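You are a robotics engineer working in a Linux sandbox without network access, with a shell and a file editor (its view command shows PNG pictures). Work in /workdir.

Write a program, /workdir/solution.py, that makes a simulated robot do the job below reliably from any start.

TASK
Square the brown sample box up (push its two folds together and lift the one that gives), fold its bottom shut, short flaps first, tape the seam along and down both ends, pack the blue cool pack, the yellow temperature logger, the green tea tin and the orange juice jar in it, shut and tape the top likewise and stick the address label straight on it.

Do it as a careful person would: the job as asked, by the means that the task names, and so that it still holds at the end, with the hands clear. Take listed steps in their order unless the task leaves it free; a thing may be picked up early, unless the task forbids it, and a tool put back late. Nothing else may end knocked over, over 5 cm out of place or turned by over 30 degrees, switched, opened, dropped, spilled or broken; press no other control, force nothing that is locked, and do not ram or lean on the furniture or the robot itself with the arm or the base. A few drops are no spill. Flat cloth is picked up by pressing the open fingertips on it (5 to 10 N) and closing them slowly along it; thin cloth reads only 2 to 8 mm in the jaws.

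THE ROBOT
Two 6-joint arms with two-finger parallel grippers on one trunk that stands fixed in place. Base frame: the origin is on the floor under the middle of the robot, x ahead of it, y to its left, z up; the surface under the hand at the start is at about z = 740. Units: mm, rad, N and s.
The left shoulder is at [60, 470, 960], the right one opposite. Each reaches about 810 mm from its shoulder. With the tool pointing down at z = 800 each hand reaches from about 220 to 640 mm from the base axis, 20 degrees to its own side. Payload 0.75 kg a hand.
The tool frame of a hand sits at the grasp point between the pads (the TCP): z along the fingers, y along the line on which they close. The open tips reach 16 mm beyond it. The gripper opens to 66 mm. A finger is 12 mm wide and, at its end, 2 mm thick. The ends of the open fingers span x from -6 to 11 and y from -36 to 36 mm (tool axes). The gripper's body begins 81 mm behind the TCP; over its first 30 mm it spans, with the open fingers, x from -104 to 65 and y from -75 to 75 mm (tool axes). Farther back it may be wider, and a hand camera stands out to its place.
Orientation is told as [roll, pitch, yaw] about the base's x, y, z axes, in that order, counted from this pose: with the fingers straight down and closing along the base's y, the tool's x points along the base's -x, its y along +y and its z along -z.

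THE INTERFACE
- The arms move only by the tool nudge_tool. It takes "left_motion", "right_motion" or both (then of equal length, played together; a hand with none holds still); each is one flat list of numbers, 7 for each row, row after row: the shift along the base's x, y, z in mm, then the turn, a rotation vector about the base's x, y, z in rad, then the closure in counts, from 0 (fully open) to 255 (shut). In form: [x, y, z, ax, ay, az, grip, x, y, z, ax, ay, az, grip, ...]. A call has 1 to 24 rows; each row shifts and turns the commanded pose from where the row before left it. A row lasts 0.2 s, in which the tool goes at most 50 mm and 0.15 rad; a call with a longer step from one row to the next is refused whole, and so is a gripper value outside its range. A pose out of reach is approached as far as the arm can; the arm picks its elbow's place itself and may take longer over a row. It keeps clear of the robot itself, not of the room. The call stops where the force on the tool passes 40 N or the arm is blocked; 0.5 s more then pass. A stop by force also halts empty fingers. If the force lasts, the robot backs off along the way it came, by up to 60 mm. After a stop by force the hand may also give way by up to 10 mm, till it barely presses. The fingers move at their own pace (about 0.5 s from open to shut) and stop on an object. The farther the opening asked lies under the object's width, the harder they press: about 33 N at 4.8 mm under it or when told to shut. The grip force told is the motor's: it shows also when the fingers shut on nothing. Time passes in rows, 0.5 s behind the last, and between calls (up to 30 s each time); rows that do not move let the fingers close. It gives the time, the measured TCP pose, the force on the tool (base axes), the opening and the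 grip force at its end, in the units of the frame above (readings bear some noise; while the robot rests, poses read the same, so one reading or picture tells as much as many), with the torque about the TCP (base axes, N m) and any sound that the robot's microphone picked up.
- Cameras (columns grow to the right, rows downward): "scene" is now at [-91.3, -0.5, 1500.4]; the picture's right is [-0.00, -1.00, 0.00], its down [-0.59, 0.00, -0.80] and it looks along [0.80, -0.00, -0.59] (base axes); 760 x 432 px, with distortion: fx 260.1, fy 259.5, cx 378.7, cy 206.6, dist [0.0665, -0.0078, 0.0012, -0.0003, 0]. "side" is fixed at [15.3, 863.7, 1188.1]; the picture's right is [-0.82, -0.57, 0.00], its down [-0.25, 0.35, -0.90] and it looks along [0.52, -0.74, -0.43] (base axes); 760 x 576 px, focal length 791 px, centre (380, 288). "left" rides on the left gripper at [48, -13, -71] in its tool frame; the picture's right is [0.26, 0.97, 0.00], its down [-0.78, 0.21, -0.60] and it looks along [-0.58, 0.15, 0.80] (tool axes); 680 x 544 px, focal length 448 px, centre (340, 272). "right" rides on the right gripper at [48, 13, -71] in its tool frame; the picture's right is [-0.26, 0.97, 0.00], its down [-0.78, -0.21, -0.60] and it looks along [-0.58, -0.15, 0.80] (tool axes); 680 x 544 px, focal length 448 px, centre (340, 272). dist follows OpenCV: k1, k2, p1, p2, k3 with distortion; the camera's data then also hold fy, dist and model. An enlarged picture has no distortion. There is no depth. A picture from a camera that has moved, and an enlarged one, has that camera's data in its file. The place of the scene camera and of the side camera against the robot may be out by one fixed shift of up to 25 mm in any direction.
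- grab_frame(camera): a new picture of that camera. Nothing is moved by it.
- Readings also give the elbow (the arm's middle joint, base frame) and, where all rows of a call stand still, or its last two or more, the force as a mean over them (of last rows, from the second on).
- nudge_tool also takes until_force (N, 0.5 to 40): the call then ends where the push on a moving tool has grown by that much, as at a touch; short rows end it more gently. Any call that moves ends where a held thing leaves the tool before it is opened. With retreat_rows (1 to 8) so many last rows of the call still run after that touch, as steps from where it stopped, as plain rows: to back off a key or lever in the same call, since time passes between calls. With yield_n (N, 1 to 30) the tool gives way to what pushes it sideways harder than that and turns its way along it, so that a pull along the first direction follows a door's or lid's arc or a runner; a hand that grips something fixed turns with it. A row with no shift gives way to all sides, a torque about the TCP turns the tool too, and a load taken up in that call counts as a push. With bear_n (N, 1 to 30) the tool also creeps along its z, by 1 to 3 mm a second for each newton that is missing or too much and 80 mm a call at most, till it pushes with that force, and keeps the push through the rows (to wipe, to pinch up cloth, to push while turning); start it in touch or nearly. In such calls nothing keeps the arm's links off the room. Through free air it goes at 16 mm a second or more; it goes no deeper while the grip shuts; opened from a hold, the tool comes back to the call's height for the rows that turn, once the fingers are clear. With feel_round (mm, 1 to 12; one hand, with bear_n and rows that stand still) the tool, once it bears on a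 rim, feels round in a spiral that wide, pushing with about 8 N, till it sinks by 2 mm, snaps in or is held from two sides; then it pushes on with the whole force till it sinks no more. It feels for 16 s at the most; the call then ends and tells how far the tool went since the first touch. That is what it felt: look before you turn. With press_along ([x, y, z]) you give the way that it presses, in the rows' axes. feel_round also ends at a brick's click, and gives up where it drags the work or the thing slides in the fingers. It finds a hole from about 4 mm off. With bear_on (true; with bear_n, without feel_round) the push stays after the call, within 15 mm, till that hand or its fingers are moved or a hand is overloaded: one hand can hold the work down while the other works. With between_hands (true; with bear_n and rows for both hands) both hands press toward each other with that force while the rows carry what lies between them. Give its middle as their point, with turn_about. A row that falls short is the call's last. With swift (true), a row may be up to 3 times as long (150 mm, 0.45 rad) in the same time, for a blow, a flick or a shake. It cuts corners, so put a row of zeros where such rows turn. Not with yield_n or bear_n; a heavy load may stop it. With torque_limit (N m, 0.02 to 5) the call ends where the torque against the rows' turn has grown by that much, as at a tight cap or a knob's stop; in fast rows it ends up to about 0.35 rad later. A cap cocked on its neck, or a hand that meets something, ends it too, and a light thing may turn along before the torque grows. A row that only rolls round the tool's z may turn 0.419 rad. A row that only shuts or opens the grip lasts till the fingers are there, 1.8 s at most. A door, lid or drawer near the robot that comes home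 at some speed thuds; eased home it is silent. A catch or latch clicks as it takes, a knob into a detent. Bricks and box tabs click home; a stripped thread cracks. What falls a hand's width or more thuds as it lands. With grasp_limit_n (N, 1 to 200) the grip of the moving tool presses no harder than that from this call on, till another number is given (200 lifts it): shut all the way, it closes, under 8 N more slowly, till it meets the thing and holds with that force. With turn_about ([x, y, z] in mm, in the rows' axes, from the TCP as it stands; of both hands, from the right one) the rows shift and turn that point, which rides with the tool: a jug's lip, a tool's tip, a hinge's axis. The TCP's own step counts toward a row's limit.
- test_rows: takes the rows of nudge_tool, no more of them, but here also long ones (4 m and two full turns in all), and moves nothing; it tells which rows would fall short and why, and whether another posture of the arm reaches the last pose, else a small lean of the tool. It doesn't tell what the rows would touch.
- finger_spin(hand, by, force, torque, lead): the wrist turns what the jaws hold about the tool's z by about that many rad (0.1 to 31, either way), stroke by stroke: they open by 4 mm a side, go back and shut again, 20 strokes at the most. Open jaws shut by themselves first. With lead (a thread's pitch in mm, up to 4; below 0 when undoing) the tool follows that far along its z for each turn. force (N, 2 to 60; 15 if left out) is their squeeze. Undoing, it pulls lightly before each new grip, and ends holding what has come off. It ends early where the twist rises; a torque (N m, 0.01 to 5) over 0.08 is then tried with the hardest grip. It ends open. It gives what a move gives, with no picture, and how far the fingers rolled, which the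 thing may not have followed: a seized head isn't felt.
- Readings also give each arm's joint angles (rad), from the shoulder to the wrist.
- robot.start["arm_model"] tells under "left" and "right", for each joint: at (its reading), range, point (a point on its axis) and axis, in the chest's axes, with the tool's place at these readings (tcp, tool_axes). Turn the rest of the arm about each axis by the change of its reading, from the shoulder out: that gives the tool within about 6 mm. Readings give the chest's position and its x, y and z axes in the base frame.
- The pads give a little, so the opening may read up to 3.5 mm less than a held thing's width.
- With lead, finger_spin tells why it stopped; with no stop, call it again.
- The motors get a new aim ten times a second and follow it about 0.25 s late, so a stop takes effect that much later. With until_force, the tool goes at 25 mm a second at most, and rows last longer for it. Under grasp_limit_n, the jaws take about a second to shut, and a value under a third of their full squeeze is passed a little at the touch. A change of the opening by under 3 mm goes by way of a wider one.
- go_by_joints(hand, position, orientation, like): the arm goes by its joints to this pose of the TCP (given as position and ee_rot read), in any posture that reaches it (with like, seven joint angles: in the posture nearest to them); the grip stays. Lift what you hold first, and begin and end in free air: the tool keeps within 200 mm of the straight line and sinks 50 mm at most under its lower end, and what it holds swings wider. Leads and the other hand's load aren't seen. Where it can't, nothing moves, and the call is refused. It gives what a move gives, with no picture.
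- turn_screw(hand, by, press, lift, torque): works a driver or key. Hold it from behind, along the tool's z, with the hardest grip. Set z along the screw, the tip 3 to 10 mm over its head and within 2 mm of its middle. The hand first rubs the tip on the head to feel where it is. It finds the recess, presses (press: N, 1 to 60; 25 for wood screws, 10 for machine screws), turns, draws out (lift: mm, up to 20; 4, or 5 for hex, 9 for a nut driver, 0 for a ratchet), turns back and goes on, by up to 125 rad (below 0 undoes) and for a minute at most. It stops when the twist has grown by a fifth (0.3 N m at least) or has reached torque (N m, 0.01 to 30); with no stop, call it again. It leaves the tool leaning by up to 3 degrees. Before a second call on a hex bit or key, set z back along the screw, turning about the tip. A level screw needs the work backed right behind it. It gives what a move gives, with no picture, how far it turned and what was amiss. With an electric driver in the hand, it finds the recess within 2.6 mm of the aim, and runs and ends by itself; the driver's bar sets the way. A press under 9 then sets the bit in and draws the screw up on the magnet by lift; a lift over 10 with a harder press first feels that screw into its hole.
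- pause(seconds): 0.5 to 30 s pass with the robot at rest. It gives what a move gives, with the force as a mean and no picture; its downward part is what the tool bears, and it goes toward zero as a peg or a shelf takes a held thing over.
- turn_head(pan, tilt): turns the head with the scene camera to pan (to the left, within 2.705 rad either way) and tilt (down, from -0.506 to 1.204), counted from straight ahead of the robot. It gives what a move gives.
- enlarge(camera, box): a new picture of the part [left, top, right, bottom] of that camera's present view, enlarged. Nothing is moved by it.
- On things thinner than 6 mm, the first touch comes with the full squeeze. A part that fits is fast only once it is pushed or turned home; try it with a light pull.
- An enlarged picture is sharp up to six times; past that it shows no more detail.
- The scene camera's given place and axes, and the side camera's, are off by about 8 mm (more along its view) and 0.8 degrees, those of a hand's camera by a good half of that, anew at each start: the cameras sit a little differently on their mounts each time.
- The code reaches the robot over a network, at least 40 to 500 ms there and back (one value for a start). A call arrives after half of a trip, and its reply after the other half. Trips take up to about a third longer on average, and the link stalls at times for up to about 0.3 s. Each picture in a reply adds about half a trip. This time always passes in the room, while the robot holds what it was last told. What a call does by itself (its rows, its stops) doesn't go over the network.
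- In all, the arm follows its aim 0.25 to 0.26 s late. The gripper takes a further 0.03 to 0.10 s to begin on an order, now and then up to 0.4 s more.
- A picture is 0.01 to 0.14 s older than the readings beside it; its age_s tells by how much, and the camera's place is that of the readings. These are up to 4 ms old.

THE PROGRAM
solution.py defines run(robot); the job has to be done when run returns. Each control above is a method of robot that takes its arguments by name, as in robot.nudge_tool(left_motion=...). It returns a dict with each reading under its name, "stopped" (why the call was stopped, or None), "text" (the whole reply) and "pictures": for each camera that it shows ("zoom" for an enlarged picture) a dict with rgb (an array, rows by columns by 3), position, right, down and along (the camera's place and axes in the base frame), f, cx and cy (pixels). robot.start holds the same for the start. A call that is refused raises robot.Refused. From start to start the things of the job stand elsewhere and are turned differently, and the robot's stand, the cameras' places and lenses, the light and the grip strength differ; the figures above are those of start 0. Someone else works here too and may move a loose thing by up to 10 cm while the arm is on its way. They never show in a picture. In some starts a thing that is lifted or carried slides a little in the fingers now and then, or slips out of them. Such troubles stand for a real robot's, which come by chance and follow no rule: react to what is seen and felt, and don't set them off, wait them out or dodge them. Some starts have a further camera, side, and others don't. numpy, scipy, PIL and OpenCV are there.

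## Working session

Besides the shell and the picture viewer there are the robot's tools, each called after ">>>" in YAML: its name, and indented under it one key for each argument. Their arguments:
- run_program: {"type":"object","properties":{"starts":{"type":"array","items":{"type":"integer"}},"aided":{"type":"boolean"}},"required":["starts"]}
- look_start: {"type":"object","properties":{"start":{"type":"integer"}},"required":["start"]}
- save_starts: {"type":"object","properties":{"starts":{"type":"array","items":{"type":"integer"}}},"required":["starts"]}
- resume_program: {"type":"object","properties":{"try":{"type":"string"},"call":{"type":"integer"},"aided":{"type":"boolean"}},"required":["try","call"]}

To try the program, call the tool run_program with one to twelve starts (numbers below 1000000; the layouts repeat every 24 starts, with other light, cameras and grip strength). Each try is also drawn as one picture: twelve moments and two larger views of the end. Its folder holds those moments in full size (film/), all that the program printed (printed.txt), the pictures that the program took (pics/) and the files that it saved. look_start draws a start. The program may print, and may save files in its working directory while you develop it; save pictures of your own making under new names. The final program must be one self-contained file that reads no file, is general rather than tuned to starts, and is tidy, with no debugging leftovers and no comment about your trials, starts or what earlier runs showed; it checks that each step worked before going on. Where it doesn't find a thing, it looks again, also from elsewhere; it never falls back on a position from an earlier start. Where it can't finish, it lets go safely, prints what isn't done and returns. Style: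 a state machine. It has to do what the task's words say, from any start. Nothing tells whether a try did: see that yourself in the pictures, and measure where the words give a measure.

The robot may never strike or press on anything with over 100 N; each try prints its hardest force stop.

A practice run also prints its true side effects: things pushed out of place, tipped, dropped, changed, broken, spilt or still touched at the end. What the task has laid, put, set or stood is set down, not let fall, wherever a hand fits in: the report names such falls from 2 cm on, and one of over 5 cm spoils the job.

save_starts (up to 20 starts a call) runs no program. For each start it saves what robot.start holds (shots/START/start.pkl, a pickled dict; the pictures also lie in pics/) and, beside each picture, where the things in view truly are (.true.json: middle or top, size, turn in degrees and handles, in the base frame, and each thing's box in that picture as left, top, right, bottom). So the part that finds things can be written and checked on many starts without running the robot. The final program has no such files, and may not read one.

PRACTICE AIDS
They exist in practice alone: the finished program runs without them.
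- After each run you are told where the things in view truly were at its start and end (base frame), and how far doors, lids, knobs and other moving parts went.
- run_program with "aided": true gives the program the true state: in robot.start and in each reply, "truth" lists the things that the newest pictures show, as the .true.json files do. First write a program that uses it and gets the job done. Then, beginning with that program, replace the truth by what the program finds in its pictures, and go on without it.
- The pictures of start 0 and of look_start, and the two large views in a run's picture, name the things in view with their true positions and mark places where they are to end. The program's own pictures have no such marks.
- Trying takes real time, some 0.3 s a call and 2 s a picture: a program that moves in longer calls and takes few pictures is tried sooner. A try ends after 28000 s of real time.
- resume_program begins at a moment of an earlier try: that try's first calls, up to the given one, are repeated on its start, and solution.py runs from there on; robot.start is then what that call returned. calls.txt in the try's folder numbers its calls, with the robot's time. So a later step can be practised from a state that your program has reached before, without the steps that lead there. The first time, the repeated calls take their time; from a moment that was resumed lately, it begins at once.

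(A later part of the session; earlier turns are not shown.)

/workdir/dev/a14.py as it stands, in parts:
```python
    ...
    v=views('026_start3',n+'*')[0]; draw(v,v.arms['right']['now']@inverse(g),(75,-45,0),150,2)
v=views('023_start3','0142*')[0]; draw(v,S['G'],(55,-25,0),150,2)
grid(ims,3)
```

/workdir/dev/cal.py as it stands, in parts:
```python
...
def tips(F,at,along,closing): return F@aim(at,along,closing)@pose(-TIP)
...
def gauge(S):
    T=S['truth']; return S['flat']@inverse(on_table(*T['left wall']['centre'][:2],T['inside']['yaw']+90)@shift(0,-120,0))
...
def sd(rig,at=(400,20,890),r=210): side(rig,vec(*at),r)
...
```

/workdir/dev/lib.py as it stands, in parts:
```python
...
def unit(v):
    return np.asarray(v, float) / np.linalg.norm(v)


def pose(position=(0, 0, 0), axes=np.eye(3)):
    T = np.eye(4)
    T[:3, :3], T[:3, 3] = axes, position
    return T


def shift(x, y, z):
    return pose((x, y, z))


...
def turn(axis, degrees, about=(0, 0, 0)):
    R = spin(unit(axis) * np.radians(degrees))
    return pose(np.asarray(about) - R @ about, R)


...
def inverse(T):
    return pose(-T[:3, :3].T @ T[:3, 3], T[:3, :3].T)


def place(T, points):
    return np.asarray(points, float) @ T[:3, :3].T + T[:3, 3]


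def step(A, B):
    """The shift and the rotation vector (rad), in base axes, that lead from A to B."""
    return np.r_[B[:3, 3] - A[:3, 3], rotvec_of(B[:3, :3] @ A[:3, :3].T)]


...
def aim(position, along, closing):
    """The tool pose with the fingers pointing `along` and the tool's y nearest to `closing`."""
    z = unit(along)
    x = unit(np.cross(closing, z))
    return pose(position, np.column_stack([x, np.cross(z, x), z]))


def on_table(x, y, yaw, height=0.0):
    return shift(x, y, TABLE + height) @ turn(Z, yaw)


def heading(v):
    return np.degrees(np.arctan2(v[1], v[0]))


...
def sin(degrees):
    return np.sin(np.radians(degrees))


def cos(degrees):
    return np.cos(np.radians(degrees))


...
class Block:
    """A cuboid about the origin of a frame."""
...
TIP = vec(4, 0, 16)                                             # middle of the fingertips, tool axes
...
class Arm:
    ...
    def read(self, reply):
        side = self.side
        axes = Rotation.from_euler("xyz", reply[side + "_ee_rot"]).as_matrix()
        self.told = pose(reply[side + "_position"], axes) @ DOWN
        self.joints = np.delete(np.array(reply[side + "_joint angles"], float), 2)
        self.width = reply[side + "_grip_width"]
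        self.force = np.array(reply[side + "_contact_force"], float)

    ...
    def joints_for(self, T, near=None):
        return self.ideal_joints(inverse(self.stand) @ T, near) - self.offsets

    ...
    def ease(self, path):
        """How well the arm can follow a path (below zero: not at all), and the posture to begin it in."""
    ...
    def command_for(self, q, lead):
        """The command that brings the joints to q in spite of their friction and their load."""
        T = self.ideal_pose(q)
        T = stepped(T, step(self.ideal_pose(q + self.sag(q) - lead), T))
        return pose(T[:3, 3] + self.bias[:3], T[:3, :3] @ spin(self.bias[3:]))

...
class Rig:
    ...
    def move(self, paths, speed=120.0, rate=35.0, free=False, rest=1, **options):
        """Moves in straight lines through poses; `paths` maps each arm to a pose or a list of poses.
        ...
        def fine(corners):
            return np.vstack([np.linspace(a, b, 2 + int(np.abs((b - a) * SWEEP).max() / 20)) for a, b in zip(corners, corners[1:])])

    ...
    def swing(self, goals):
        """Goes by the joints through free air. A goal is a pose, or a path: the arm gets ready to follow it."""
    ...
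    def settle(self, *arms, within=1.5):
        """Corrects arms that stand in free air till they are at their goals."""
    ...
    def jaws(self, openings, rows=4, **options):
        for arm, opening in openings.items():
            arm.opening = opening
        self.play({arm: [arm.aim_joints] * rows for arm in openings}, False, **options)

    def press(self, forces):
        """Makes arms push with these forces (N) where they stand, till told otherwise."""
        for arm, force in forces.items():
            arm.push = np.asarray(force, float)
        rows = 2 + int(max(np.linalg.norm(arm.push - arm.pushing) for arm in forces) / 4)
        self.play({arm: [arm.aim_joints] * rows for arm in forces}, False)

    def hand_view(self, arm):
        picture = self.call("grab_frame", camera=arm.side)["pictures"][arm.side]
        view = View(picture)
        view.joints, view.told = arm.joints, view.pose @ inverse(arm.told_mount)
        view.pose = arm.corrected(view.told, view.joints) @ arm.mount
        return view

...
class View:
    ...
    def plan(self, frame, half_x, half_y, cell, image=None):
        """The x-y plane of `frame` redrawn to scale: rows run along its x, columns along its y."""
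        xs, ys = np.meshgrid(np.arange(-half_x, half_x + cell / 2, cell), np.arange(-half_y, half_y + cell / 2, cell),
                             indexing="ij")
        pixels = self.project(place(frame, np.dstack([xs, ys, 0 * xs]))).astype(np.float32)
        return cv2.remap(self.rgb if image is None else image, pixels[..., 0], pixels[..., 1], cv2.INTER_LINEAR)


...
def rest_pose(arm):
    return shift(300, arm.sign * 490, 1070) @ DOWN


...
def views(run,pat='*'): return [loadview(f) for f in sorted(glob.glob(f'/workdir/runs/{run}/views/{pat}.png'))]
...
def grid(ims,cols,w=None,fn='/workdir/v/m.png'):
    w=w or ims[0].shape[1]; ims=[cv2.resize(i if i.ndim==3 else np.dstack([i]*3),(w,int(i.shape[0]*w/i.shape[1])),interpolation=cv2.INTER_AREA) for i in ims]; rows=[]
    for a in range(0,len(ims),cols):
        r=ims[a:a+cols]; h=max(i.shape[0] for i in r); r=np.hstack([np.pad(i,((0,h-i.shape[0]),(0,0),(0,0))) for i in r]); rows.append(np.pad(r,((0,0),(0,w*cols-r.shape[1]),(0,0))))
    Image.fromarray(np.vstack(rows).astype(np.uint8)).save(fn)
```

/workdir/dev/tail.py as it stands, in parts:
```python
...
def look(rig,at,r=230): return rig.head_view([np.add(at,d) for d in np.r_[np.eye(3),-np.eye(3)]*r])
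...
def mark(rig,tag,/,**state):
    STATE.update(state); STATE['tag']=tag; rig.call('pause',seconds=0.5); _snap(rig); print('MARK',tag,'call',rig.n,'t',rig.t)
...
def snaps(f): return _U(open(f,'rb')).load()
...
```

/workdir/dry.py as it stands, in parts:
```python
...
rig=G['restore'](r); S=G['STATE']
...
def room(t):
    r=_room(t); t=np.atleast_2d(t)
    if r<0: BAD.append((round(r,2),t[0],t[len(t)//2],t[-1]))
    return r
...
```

View /workdir/v/m.png

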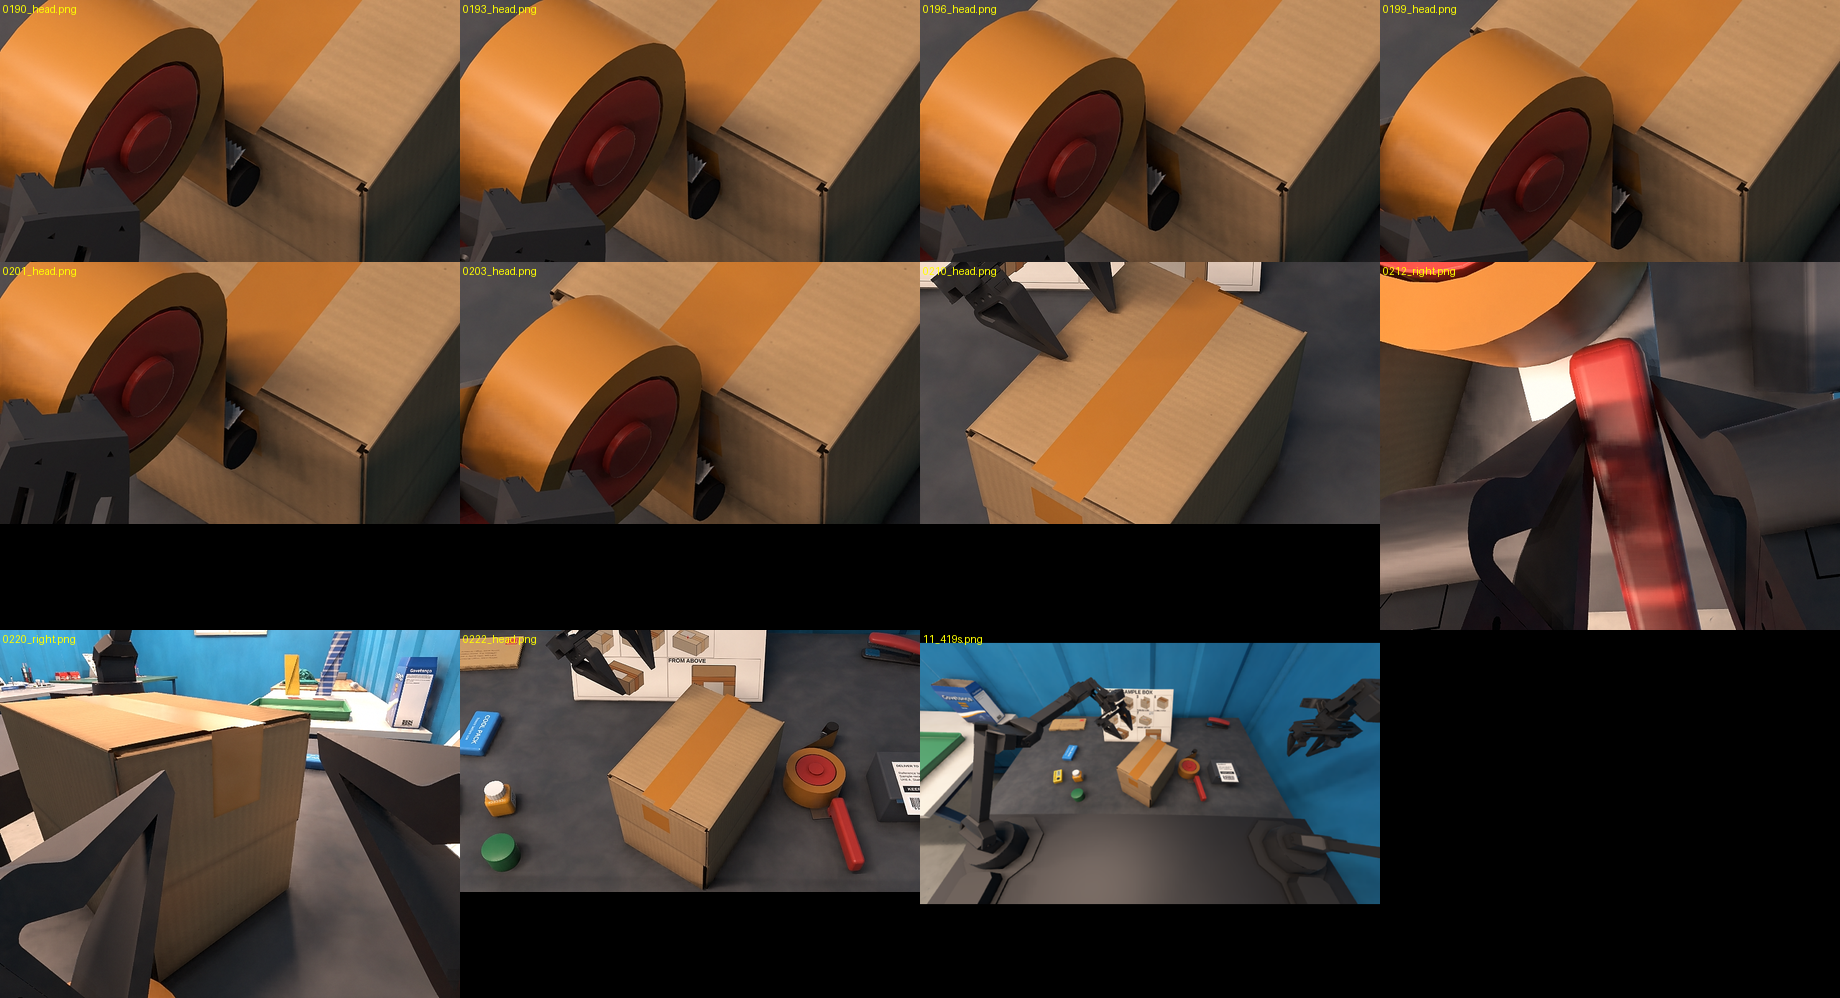

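```bash
cd /workdir
cd dev; cat > a15.py <<'E'
from lib import *
exec(open('tail.py').read()); exec(open('cal.py').read())
S=snaps('/workdir/runs/029_start3/snaps.pkl')[-1]['state']; B=S['B']; M=B@shift(0,0,52.5)@turn(Z,90); ims=[]
for n,s in(('0222',1),('0220',-1)):
    v=views('029_start3',n+'*')[0]; F=M@pose((s*123.7,0,-50),np.c_[-Z,Y,X]); im=v.plan(F,70,100,.3)
    for k in range(0,101,20): y=int((k+20)/.3); cv2.line(im,(200,y),(230,y),(0,255,255)); cv2.putText(im,str(k),(165,y),0,.5,(0,255,255))
    ims.append(im)
v=views('023_start3','0155*')[0]; S=snaps('/workdir/runs/023_start3/snaps.pkl')[-1]['state']
ims.append(cv2.resize(v.rgb[0:400,100:671],(667,467)))
grid(ims,3,560)
E
python3 a15.py
```

```text
(no output)
```

View /workdir/v/m.png

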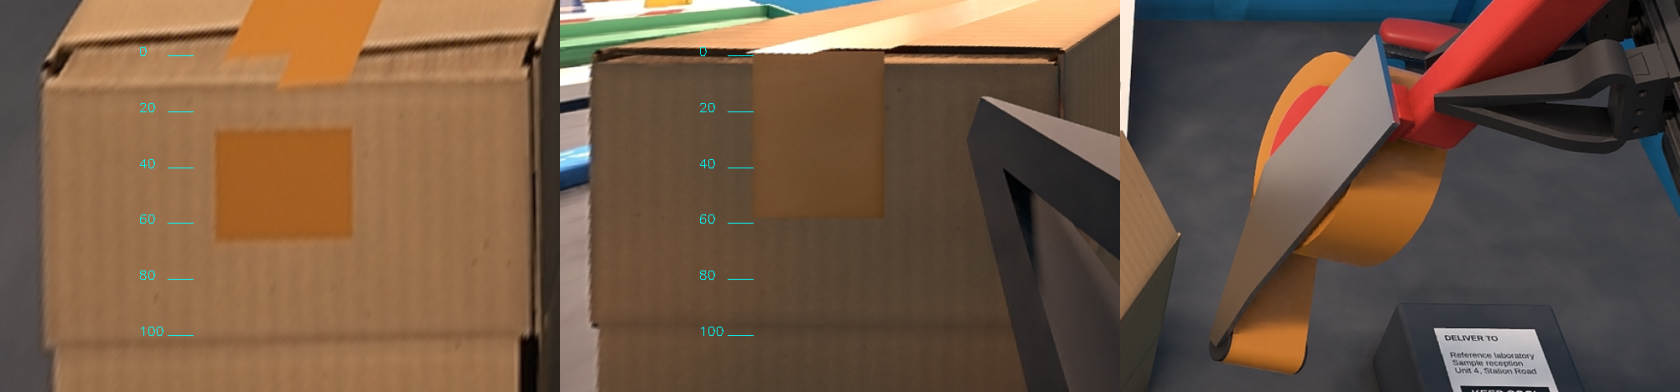

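```bash
cd /workdir
cat > dev/e20.py <<'E'
def main(rig,S,tag):
    L,R=rig.arms; B=S['B']; rig.obstacles=[Block(B@shift(0,0,-43),(89,124,96))]
    def lab(t,at):
        look(rig,at,85); x=TRUTH.get('address label',{}); print(rig.n,t,{k:x.get(k) for k in('centre','yaw','tilt','foot_top_z','size')},R.width,R.force,place(R.now,TIP))
    A=gauge(S)@on_table(410,-390,0,75); h,p=45,22
    g=aim((-57+17,-38+17,0),(cos(p)*cos(h),cos(p)*sin(h),-sin(p)),Z)
    T=B@shift(-45,0,52.5)@turn(Z,-90)
    g=max((g@turn(Z,k)@pose(-TIP) for k in(0,180)),key=lambda g:min(R.ease([A@g])[0],R.ease([T@g])[0])); print(R.ease([A@g]),R.ease([T@g]))
    R.opening=30; rig.swing({L:rest_pose(L),R:[shift(0,0,70)@A@g@shift(0,0,-50),A@g]}); rig.hand_view(R)
    rig.move({R:A@g@shift(0,0,-40)},free=True); rig.settle(R); rig.hand_view(R); rig.move({R:A@g},speed=40); lab('at',A[:3,3]); rig.hand_view(R)
    rig.jaws({R:0},5); lab('shut',A[:3,3]); rig.hand_view(R); mark(rig,'pinched',**S)
    rig.move({R:shift(-15,0,15)@A@g},speed=30); lab('up',A[:3,3]); rig.hand_view(R)
    rig.move({R:shift(-30,0,90)@A@g},speed=50); lab('off',A[:3,3]+70*Z); rig.hand_view(R)
    rig.swing({R:[shift(0,0,90)@T@g,T@g]}); lab('over',T[:3,3]+50*Z); sd(rig,T[:3,3]+50*Z,90); mark(rig,'over',**S)
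    rig.move({R:shift(0,0,8)@T@g},speed=40); lab('down',T[:3,3]); sd(rig,T[:3,3],70); rig.hand_view(R)
    rig.jaws({R:10},5); lab('open',T[:3,3]); rig.move({R:pose(-50*unit((T@g)[:3,2]*(1,1,0)))@R.goal},speed=30); lab('away',T[:3,3]); sd(rig,T[:3,3],70); print(T[:3,3],heading(T[:,0]))
E
./b dev/cal.py dev/e20.py && ./dry.py 3 029:223 | cut -c1-200 | sed -n '2p;$p'
```

```text
(np.float64(0.2289608326125033), array([-0.4,  0.5,  2.7,  1.9,  1.2,  1.5])) (np.float64(0.2384943975728163), array([ 1.4,  0.4,  1.9, -1.5,  1. ,  0.6]))
dry ok 253 calls 37 s
```

>>> resume_program:
  try: "029_start3"
  call: 223
  aided: true

```text
start 3: the program ran to its end; ended at 429 s after 4 calls; force stops 0; side effects: none; picture: runs/030_start3/film.png
truly, at the start (base frame, mm): brown sample box middle [415.0, 170.0, 742.0], turned -90.0 degrees; blue cool pack middle [585.0, 454.0, 752.0], turned 176.0 degrees; brown sample box inside top [370.0, 170.0, 828.0], turned -90.0 degrees; yellow temperature logger middle [416.0, 466.0, 750.0], turned -163.0 degrees; green tea tin middle [301.0, 328.0, 760.0], turned 100.0 degrees; orange juice jar middle [407.0, 358.0, 770.0], turned 14.0 degrees; address label middle [410.0, -390.0, 815.0], turned -90.0 degrees; brown sample box back bottom flap middle [321.0, 0.0, 752.0], turned to 0.0 degrees (shut 90.0, open 0.0); brown sample box back wall middle [415.0, 0.0, 752.0], turned to 178.0 degrees (shut 90.0, open 0.0); brown sample box back top flap middle [509.0, 0.0, 752.0], turned to 0.0 degrees (shut 90.0, open 0.0); brown sample box front bottom flap middle [321.0, 170.0, 742.0], turned to 0.0 degrees (shut 90.0, open 0.0); brown sample box left bottom flap middle [325.0, 205.0, 749.0], turned to 0.0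 degrees (shut 90.0, open 0.0); brown sample box left wall middle [415.0, 205.0, 749.0], turned to 2.0 degrees (shut 90.0, open 0.0); red tape gun middle [424.0, -233.0, 769.0], turned 5.0 degrees; brown sample box front top flap middle [509.0, 170.0, 742.0], turned to 0.0 degrees (shut 90.0, open 0.0); brown sample box left top flap middle [505.0, 205.0, 749.0], turned to 0.0 degrees (shut 90.0, open 0.0)
truly, at the end (base frame, mm): brown sample box middle [350.0, -79.0, 876.0], turned -30.0 degrees; blue cool pack middle [585.0, 454.0, 752.0], turned 176.0 degrees; brown sample box inside top [394.0, -4.0, 921.0], turned -30.0 degrees; yellow temperature logger middle [416.0, 466.0, 750.0], turned -163.0 degrees; green tea tin middle [301.0, 328.0, 760.0], turned 100.0 degrees; orange juice jar middle [407.0, 358.0, 770.0], turned 14.0 degrees; address label middle [410.0, -390.0, 815.0], turned -90.0 degrees; label feeder middle [436.0, -390.0, 777.0], turned -90.0 degrees; red tape gun middle [429.0, -232.0, 769.0], turned 6.0 degrees; brown sample box front top flap middle [350.0, -78.0, 783.0], turned to 1.2 degrees (shut 90.0, open 0.0); brown sample box front bottom flap middle [372.0, -42.0, 927.0], turned to 90.1 degrees (shut 90.0, open 0.0); brown sample box right wall middle [502.0, -67.0, 876.0], turned to 87.7 degrees (shut 90.0, open 0.0); brown sample box right top flap middle [502.0, -67.0, 787.0], turned to -0.0 degrees (shut 90.0, open 0.0)
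truly, parts that move: brown sample box back bottom flap turns from 90 (shut) to 0 (open) degrees: 0 at the start, 0 to 90.3 on the way, 90.3 at the end; brown sample box back wall turns from 90 (shut) to 0 (open) degrees: 178 at the start, 92.3 to 178 on the way, 92.3 at the end; brown sample box back top flap turns from 90 (shut) to 0 (open) degrees: 0 at the start, 0 to 0.1 on the way, 0.1 at the end; brown sample box front bottom flap turns from 90 (shut) to 0 (open) degrees: 0 at the start, 0 to 90.3 on the way, 90.1 at the end; brown sample box left bottom flap turns from 90 (shut) to 0 (open) degrees: 0 at the start, 0 to 90 on the way, 90 at the end; brown sample box left wall turns from 90 (shut) to 0 (open) degrees: 2 at the start, 2 to 87.7 on the way, 87.7 at the end; brown sample box front top flap turns from 90 (shut) to 0 (open) degrees: 0 at the start, 0 to 1.6 on the way, 1.2 at the end; brown sample box left top flap turns from 90 (shut) to 0 (open) degrees: 0 at the start, 0 to 0 on the way, -0 at the end
(np.float64(0.2287385891166096), array([-0.4,  0.5,  2.7,  1.9,  1.2,  1.5])) (np.float64(0.2383443587656887), array([ 1.4,  0.4,  1.9, -1.5,  1. ,  0.6]))
  ! 227 ["right hand out of reach, approached as far as the arm can: row 3 (row 3: the arm would meet the robot's body; short by 5.0 mm and 0.0 rad)"]
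EXC Trouble('the arm was stopped: out of reach') [('main', 888), ('move', 375), ('_p', 810), ('play', 347)]
real 9 cpu 1
```

```bash
cd /workdir; ./lv '*' 5 400
```

```text
(no output)
```

View /workdir/v/m.png

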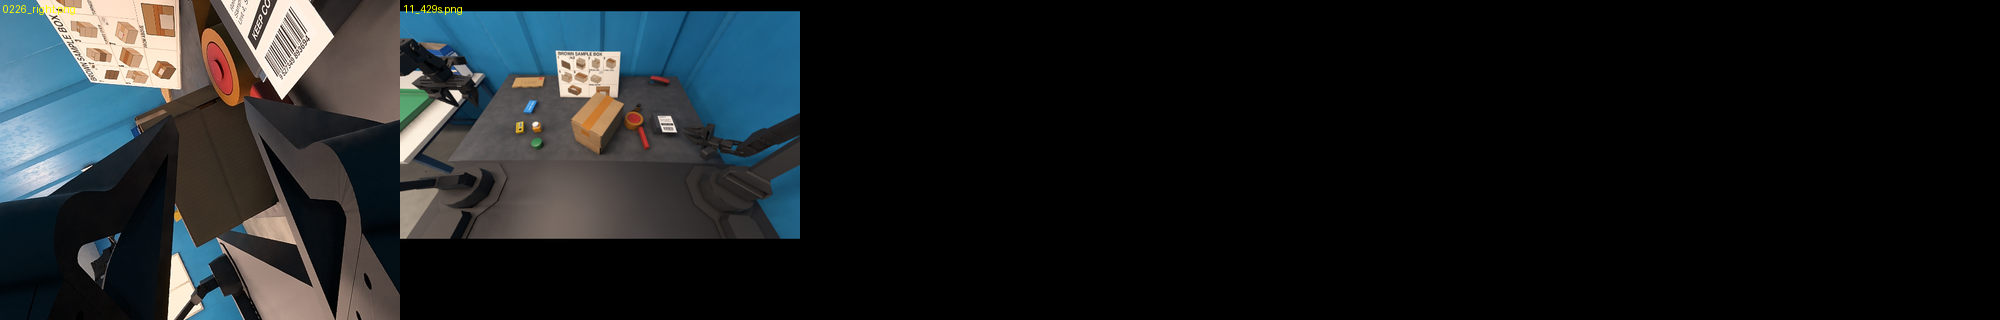

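```bash
cd /workdir; python3 - <<'E'
s=open('dev/e20.py').read()
a=s.index("    A=gauge(S)"); b=s.index("    R.opening=30")
s=s[:a]+'''    A=gauge(S)@on_table(410,-390,0,75); T=B@shift(-45,0,52.5)@turn(Z,-90)
    def grip(h,p,k): return aim((-57+15,-21*np.clip(h/40,-1,1),0),(cos(p)*cos(h),cos(p)*sin(h),-sin(p)),Z*k)@pose(-TIP)
    def test(W):
        P=[shift(0,0,150)@W,W@shift(0,0,-25),W]; sc,q=R.ease(P[1:])
        if sc<0 or room(R.joints_for(W))<0: return '-'
        if DRY: return 'o'
        C=[R.command]+[R.command_for(R.joints_for(x),np.zeros(6)) for x in P]
        r=rig.robot.test_rows(right_motion=[float(x) for a,b in zip(C,C[1:]) for x in (*step(a,b),140)]); rig.n+=1; RES.append((W,R.joints_for(W),r['text']))
        if len(RES)<3: print({k:v for k,v in r.items() if k!='truth'})
        return 'B' if 'body' in r['text'] else 'x' if 'short' in r['text'] else 'o'
    RES=[]; ok=[]
    for x,y,w in ((410,-390,0),(345,-342,-28),(366,-494,-21),(384,-498,7),(394,-546,9),(373,-418,27)):
        rows=[]
        for p in (20,35,50):
            for k in (1,-1):
                t=''.join(test(on_table(x,y,w,75)@grip(h,p,k)) for h in range(-100,101,25)); rows.append(t)
                if x==410 and p==35: ok+=[(min(R.ease([A@grip(h,p,k)])[0],R.ease([T@grip(h,p,k)])[0])-abs(h-60)/900,h,k) for h,c in zip(range(-100,101,25),t) if c=='o']
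        print(x,y,w,*rows)
    pickle.dump(RES,open('res.pkl','wb')); _,h,k=max(ok); print(h,k); g=S['lg']=grip(h,35,k)
'''+s[b:]
s=s.replace("shift(0,0,-50),A@g","shift(0,0,-25),A@g").replace("shift(0,0,-40)","shift(0,0,-25)").replace("R.opening=30","R.opening=44")
open('dev/e20.py','w').write(s)
E
./b dev/cal.py dev/e20.py && ./dry.py 3 029:223 | cut -c1-200 | sed -n '2,8p;$p'
```

```text
410 -390 0 ooooooooo ooooooooo ooooooooo ooooooooo ooooooooo ooooooooo
345 -342 -28 -ooooo-oo -ooooo-oo oooooo-oo oooooo-oo ooooooooo ooooooooo
366 -494 -21 ooooo-ooo ooooo-ooo oooo--ooo ooooo-ooo ooooooooo ooooooooo
384 -498 7 ooo-ooooo ooooooooo ooo-ooooo ooooooooo ooooooooo ooooooooo
394 -546 9 ooo-ooooo ooo-ooooo ooo-ooooo ooo-ooooo ooo-ooooo ooo-ooooo
373 -418 27 ooo-ooooo ooo-ooooo ooo-ooooo ooo-ooooo ooooooooo ooooooooo
50 -1
dry ok 253 calls 37 s
```

>>> resume_program:
  try: "029_start3"
  call: 223
  aided: true

```text
start 3: the program ran to its end; ended at 548 s after 337 calls; force stops 0; side effects: none; picture: runs/031_start3/film.png
truly, at the start (base frame, mm): brown sample box middle [415.0, 170.0, 742.0], turned -90.0 degrees; blue cool pack middle [585.0, 454.0, 752.0], turned 176.0 degrees; brown sample box inside top [370.0, 170.0, 828.0], turned -90.0 degrees; yellow temperature logger middle [416.0, 466.0, 750.0], turned -163.0 degrees; green tea tin middle [301.0, 328.0, 760.0], turned 100.0 degrees; orange juice jar middle [407.0, 358.0, 770.0], turned 14.0 degrees; address label middle [410.0, -390.0, 815.0], turned -90.0 degrees; brown sample box back bottom flap middle [321.0, 0.0, 752.0], turned to 0.0 degrees (shut 90.0, open 0.0); brown sample box back wall middle [415.0, 0.0, 752.0], turned to 178.0 degrees (shut 90.0, open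 0.0); brown sample box back top flap middle [509.0, 0.0, 752.0], turned to 0.0 degrees (shut 90.0, open 0.0); brown sample box front bottom flap middle [321.0, 170.0, 742.0], turned to 0.0 degrees (shut 90.0, open 0.0); brown sample box left bottom flap middle [325.0, 205.0, 749.0], turned to 0.0 degrees (shut 90.0, open 0.0); brown sample box left wall middle [415.0, 205.0, 749.0], turned to 2.0 degrees (shut 90.0, open 0.0); red tape gun middle [424.0, -233.0, 769.0], turned 5.0 degrees; brown sample box front top flap middle [509.0, 170.0, 742.0], turned to 0.0 degrees (shut 90.0, open 0.0); brown sample box left top flap middle [505.0, 205.0, 749.0], turned to 0.0 degrees (shut 90.0, open 0.0)
truly, at the end (base frame, mm): brown sample box middle [301.0, -97.0, 876.0], turned -35.0 degrees; blue cool pack middle [585.0, 454.0, 752.0], turned 176.0 degrees; brown sample box inside top [351.0, -25.0, 921.0], turned -35.0 degrees; yellow temperature logger middle [416.0, 466.0, 750.0], turned -163.0 degrees; green tea tin middle [301.0, 328.0, 760.0], turned 100.0 degrees; orange juice jar middle [407.0, 358.0, 770.0], turned 14.0 degrees; address label middle [323.0, -64.0, 940.0], turned -130.0 degrees; brown sample box front bottom flap middle [326.0, -61.0, 927.0], turned to 90.1 degrees (shut 90.0, open 0.0); brown sample box left bottom flap middle [288.0, 16.0, 923.0], turned to 89.9 degrees (shut 90.0, open 0.0); brown sample box left wall middle [254.0, 42.0, 876.0], turned to 87.7 degrees (shut 90.0, open 0.0); brown sample box back bottom flap middle [381.0, 7.0, 927.0], turned to 90.2 degrees (shut 90.0, open 0.0); brown sample box right bottom flap middle [419.0, -71.0, 923.0], turned to 89.9 degrees (shut 90.0, open 0.0); brown sample box front top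 flap middle [301.0, -96.0, 783.0], turned to 0.4 degrees (shut 90.0, open 0.0); brown sample box back wall middle [406.0, 42.0, 876.0], turned to 92.3 degrees (shut 90.0, open 0.0); brown sample box left top flap middle [254.0, 42.0, 787.0], turned to -0.0 degrees (shut 90.0, open 0.0); brown sample box right wall middle [454.0, -97.0, 876.0], turned to 87.7 degrees (shut 90.0, open 0.0)
truly, parts that move: brown sample box back bottom flap turns from 90 (shut) to 0 (open) degrees: 0 at the start, 0 to 90.3 on the way, 90.2 at the end; brown sample box back wall turns from 90 (shut) to 0 (open) degrees: 178 at the start, 92.3 to 178 on the way, 92.3 at the end; brown sample box back top flap turns from 90 (shut) to 0 (open) degrees: 0 at the start, 0 to 0.1 on the way, 0.1 at the end; brown sample box front bottom flap turns from 90 (shut) to 0 (open) degrees: 0 at the start, 0 to 90.1 on the way, 90.1 at the end; brown sample box left bottom flap turns from 90 (shut) to 0 (open) degrees: 0 at the start, 0 to 90 on the way, 89.9 at the end; brown sample box left wall turns from 90 (shut) to 0 (open) degrees: 2 at the start, 2 to 87.7 on the way, 87.7 at the end; brown sample box front top flap turns from 90 (shut) to 0 (open) degrees: 0 at the start, 0 to 1.2 on the way, 0.4 at the end; brown sample box left top flap turns from 90 (shut) to 0 (open) degrees: 0 at the start, 0 to 0 on the way, -0 at the end
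{'stopped': None, 'text': 'every row is in reach', 'every row is in reach': '', 'pictures': {}}
{'stopped': None, 'text': 'right hand would fall short: row 1, 2, 3 (row 1: joint 6 at its end (1 is at the shoulder); short by 60.0 mm and 0.942 rad; another posture of the arm reaches the last pose)', 'right hand would fall short': 'row 1, 2, 3 (row 1: joint 6 at its end (1 is at the shoulder); short by 60.0 mm and 0.942 rad; another posture of the arm reaches the last pose)', 'pictures': {}}
410 -390 0 oxxxxBooo ooooBxxxo oxxxxoooo oooooxxxo oxxxxoooo oooooxxxo
345 -342 -28 -xxxxx-Bo -oooBB-xx ooxxxx-oo ooooBB-xx ooxxxxxoo oooooooxx
366 -494 -21 ooxxx-ooo ooooB-xxx ooxx--ooo ooooo-xxx ooxxxoooo oooooxxxx
384 -498 7 oxx-Boooo oooBxxxxo oxx-ooooo ooooxxxxo oxxxooooo ooooxxxxo
394 -546 9 xxx-ooooo ooo-xxxxo xxx-ooooo ooo-xxxxo xxx-ooooo ooo-xxxxo
373 -418 27 xxx-Boooo ooo-xxxoo xxx-ooooo ooo-xxxoo xxxxooooo ooooxxxoo
50 1
534 at {'centre': [410.0, -390.0, 815.0], 'yaw': -90.0, 'tilt': 0, 'foot_top_z': [814.0, 816.0], 'size': [76.0, 114.0, 0.0]} 43.6 [-4.   0.4  3. ] [ 368.9 -407.1  817. ]
537 shut {'centre': [411.0, -390.0, 825.0], 'yaw': -91.0, 'tilt': 0, 'foot_top_z': [815.0, 834.0], 'size': [76.0, 114.0, 0.0]} 0.8 [-12.7  -3.8  20.8] [ 371.8 -406.1  822.9]
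MARK pinched call 539 t 523.5
541 up {'centre': [396.0, -392.0, 832.0], 'yaw': -90.0, 'tilt': 10, 'foot_top_z': [815.0, 850.0], 'size': [76.0, 114.0, 0.0]} 0.3 [ 3.4 -0.5 -4.2] [ 356.8 -407.8  835.8]
544 off {'centre': [370.0, -401.0, 878.0], 'yaw': -78.0, 'tilt': 48, 'foot_top_z': [832.0, 925.0], 'size': [76.0, 114.0, 0.0]} 0.3 [-0.2  1.  -4.9] [ 340.5 -407.8  910.7]
549 over {'centre': [353.0, -47.0, 984.0], 'yaw': -111.0, 'tilt': 48, 'foot_top_z': [936.0, 1031.0], 'size': [76.0, 114.0, 0.0]} 0.3 [-0.5 -7.5 -0.8] [ 320.6  -36.7 1015.8]
MARK over call 551 t 537.1
553 down {'centre': [371.0, -44.0, 942.0], 'yaw': -126.0, 'tilt': 0, 'foot_top_z': [929.0, 954.0], 'size': [76.0, 114.0, 0.0]} 0.3 [0.1 2.3 7.3] [322.8 -34.6 940.2]
557 open {'centre': [368.0, -45.0, 937.0], 'yaw': -125.0, 'tilt': 0, 'foot_top_z': [929.0, 945.0], 'size': [76.0, 114.0, 0.0]} 10.1 [0.2 2.4 1.6] [320.9 -35.3 935.3]
559 away {'centre': [323.0, -64.0, 939.0], 'yaw': -130.0, 'tilt': 0, 'foot_top_z': [929.0, 950.0], 'size': [76.0, 114.0, 0.0]} 10.1 [ 1.9  7.1 -1.3] [276.  -50.4 939.4]
[368.7 -42.4 928.5] -33.158446979072714
real 161 cpu 3
```

```bash
cd /workdir; ./lv '*' 5 400
```

```text
(no output)
```

View /workdir/v/m.png

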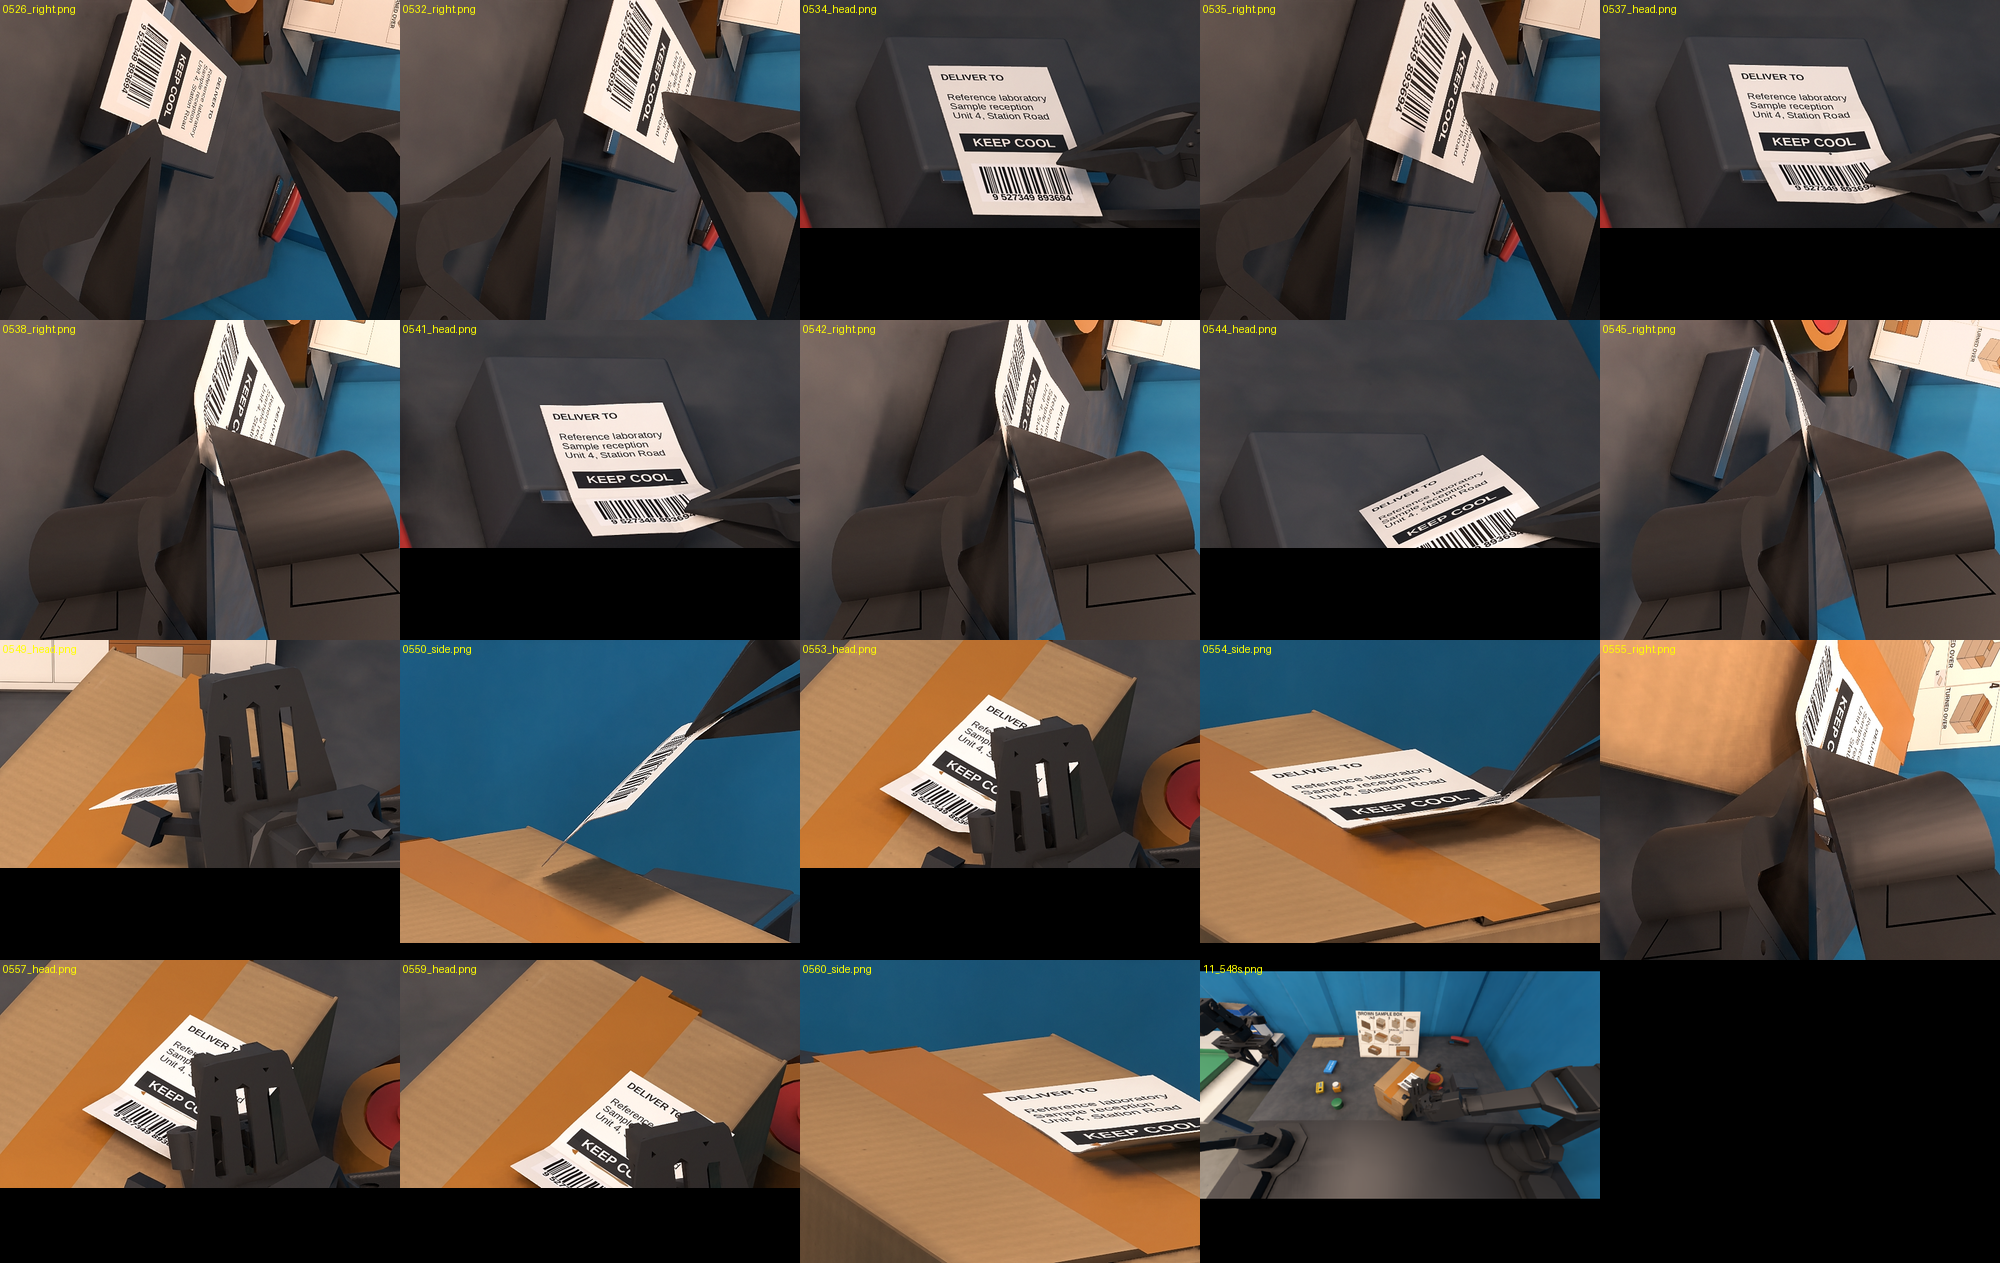

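```bash
cd /workdir
cat > dev/e21.py <<'E'
def main(rig,S,tag):
    L,R=rig.arms; B=S['B']; g=S['lg']; T=B@shift(-45,0,52.5)@turn(Z,-90); I=inverse(T)
    def lab(t):
        sd(rig,T[:3,3],75); x=TRUTH.get('address label',{}); print(rig.n,t,[x.get(k) for k in('centre','yaw','foot_top_z')],R.force,place(I@R.now,TIP),TRUTH.get('front bottom flap',{}).get('centre'))
    H=lambda z,e=45:tips(B,(62,0,52.5+z),(-cos(e),0,-sin(e)),-Y)
    L.opening=66; rig.swing({L:[H(50),H(0)]}); rig.move({L:H(4)},speed=50); rig.press({L:-14*Z})
    rig.move({R:shift(0,0,4)@T@g},speed=40); lab('down'); rig.jaws({R:10},5); mark(rig,'laid',**S)
    for k in range(4): rig.move({R:pose(-15*unit((T@g)[:3,2]*(1,1,0)))@R.goal},speed=30); lab('away')
    R.opening=0; rig.move({R:shift(0,0,70)@R.goal}); look(rig,T[:3,3],85)
    D=lambda x,y,z:tips(T,(x,y,z),(0,cos(55),-sin(55)),-X)
    R.opening=50; rig.swing({R:[D(0,0,60),D(0,0,0)]})
    for x,y in ((10,0),(-15,0),(-15,-22)):
        rig.move({R:[D(x,y,25),D(x,y,4)]},speed=60); rig.press({R:-6*Z}); R.push=0*Z; rig.move({R:D(x,y,30)}); lab('pressed')
    rig.move({R:D(0,-150,100)}); look(rig,T[:3,3],85)
E
./b dev/cal.py dev/e21.py && ./dry.py 3 031:551 | cut -c1-200 | tail -1
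```

```text
dry ok 584 calls 45 s
```

```bash
cd /workdir; grep -n pause runs/031_start3/calls.txt | tail -2 | cut -c1-100
```

```text
539:539 523.5 s pause
551:551 537.1 s pause
```

>>> resume_program:
  try: "031_start3"
  call: 551
  aided: true

```text
start 3: the program ran to its end; ended at 588 s after 34 calls; force stops 0; side effects: parcel back bottom is still touched; picture: runs/032_start3/film.png
truly, at the start (base frame, mm): brown sample box middle [415.0, 170.0, 742.0], turned -90.0 degrees; blue cool pack middle [585.0, 454.0, 752.0], turned 176.0 degrees; brown sample box inside top [370.0, 170.0, 828.0], turned -90.0 degrees; yellow temperature logger middle [416.0, 466.0, 750.0], turned -163.0 degrees; green tea tin middle [301.0, 328.0, 760.0], turned 100.0 degrees; orange juice jar middle [407.0, 358.0, 770.0], turned 14.0 degrees; address label middle [410.0, -390.0, 815.0], turned -90.0 degrees; brown sample box back bottom flap middle [321.0, 0.0, 752.0], turned to 0.0 degrees (shut 90.0, open 0.0); brown sample box back wall middle [415.0, 0.0, 752.0], turned to 178.0 degrees (shut 90.0, open 0.0); brown sample box back top flap middle [509.0, 0.0, 752.0], turned to 0.0 degrees (shut 90.0, open 0.0); brown sample box front bottom flap middle [321.0, 170.0, 742.0], turned to 0.0 degrees (shut 90.0, open 0.0); brown sample box left bottom flap middle [325.0, 205.0, 749.0], turned to 0.0 degrees (shut 90.0, open 0.0); brown sample box left wall middle [415.0, 205.0, 749.0], turned to 2.0 degrees (shut 90.0, open 0.0); red tape gun middle [424.0, -233.0, 769.0], turned 5.0 degrees; brown sample box front top flap middle [509.0, 170.0, 742.0], turned to 0.0 degrees (shut 90.0, open 0.0); brown sample box left top flap middle [505.0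, 205.0, 749.0], turned to 0.0 degrees (shut 90.0, open 0.0)
truly, at the end (base frame, mm): brown sample box middle [350.0, -79.0, 876.0], turned -30.0 degrees; blue cool pack middle [585.0, 454.0, 752.0], turned 176.0 degrees; brown sample box inside top [394.0, -4.0, 921.0], turned -30.0 degrees; yellow temperature logger middle [416.0, 466.0, 750.0], turned -163.0 degrees; green tea tin middle [301.0, 328.0, 760.0], turned 100.0 degrees; orange juice jar middle [407.0, 358.0, 770.0], turned 14.0 degrees; address label middle [366.0, -43.0, 929.0], turned -125.0 degrees; brown sample box back bottom flap middle [421.0, 30.0, 927.0], turned to 90.3 degrees (shut 90.0, open 0.0); brown sample box back wall middle [443.0, 67.0, 876.0], turned to 92.3 degrees (shut 90.0, open 0.0); brown sample box right bottom flap middle [465.0, -44.0, 923.0], turned to 90.0 degrees (shut 90.0, open 0.0); brown sample box front bottom flap middle [372.0, -42.0, 927.0], turned to 90.0 degrees (shut 90.0, open 0.0); brown sample box left bottom flap middle [328.0, 32.0, 923.0], turned to 90.0 degrees (shut 90.0, open 0.0); brown sample box right wall middle [502.0, -67.0, 876.0], turned to 87.7 degrees (shut 90.0, open 0.0); brown sample box left wall middle [292.0, 56.0, 876.0], turned to 87.7 degrees (shut 90.0, open 0.0); brown sample box back top flap middle [443.0, 67.0, 783.0], turned to 0.0 degrees (shut 90.0, open 0.0); brown sample box right top flap middle [502.0, -68.0, 786.0], turned to -0.0 degrees (shut 90.0, open 0.0)
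truly, parts that move: brown sample box back bottom flap turns from 90 (shut) to 0 (open) degrees: 0 at the start, 0 to 90.3 on the way, 90.3 at the end; brown sample box back wall turns from 90 (shut) to 0 (open) degrees: 178 at the start, 92.3 to 178 on the way, 92.3 at the end; brown sample box back top flap turns from 90 (shut) to 0 (open) degrees: 0 at the start, 0 to 1.3 on the way, 0 at the end; brown sample box front bottom flap turns from 90 (shut) to 0 (open) degrees: 0 at the start, 0 to 90.1 on the way, 90 at the end; brown sample box left bottom flap turns from 90 (shut) to 0 (open) degrees: 0 at the start, 0 to 90 on the way, 90 at the end; brown sample box left wall turns from 90 (shut) to 0 (open) degrees: 2 at the start, 2 to 87.7 on the way, 87.7 at the end; brown sample box front top flap turns from 90 (shut) to 0 (open) degrees: 0 at the start, -0.1 to 1.2 on the way, 1.2 at the end; brown sample box left top flap turns from 90 (shut) to 0 (open) degrees: 0 at the start, 0 to 0 on the way, -0 at the end
556 down [[370.0, -42.0, 941.0], -125.0, [929.0, 954.0]] [-0.9  0.9  7.9] [-43.9 -17.8  10.7] [373.0, -40.0, 927.0]
MARK laid call 558 t 552.4
560 away [[366.0, -42.0, 933.0], -125.0, [929.0, 938.0]] [ 1.7  6.  -2.5] [-51.7 -31.3   6.8] [372.0, -41.0, 927.0]
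562 away [[366.0, -42.0, 929.0], -125.0, [929.0, 930.0]] [ 2.7  6.9 -1.4] [-61.7 -42.9   6.6] [372.0, -41.0, 927.0]
564 away [[366.0, -42.0, 929.0], -125.0, [929.0, 930.0]] [ 1.   7.  -1.7] [-70.4 -54.2   6.2] [372.0, -41.0, 927.0]
566 away [[366.0, -42.0, 929.0], -125.0, [929.0, 930.0]] [ 0.4  7.  -1.5] [-80.4 -65.2   6.7] [372.0, -41.0, 927.0]
575 pressed [[366.0, -42.0, 929.0], -125.0, [929.0, 930.0]] [-0.4 -0.9 -3.9] [10.1  1.4 31.2] [372.0, -41.0, 927.0]
579 pressed [[366.0, -42.0, 929.0], -125.0, [929.0, 929.0]] [-1.   0.  -4.2] [-16.4  -1.5  29.4] [372.0, -41.0, 927.0]
583 pressed [[366.0, -43.0, 929.0], -125.0, [929.0, 929.0]] [-0.8 -0.9 -3.3] [-14.4 -22.7  31.9] [372.0, -42.0, 927.0]
real 66 cpu 1
```

```bash
cd /workdir; ./lv '*' 4 400
```

```text
(no output)
```

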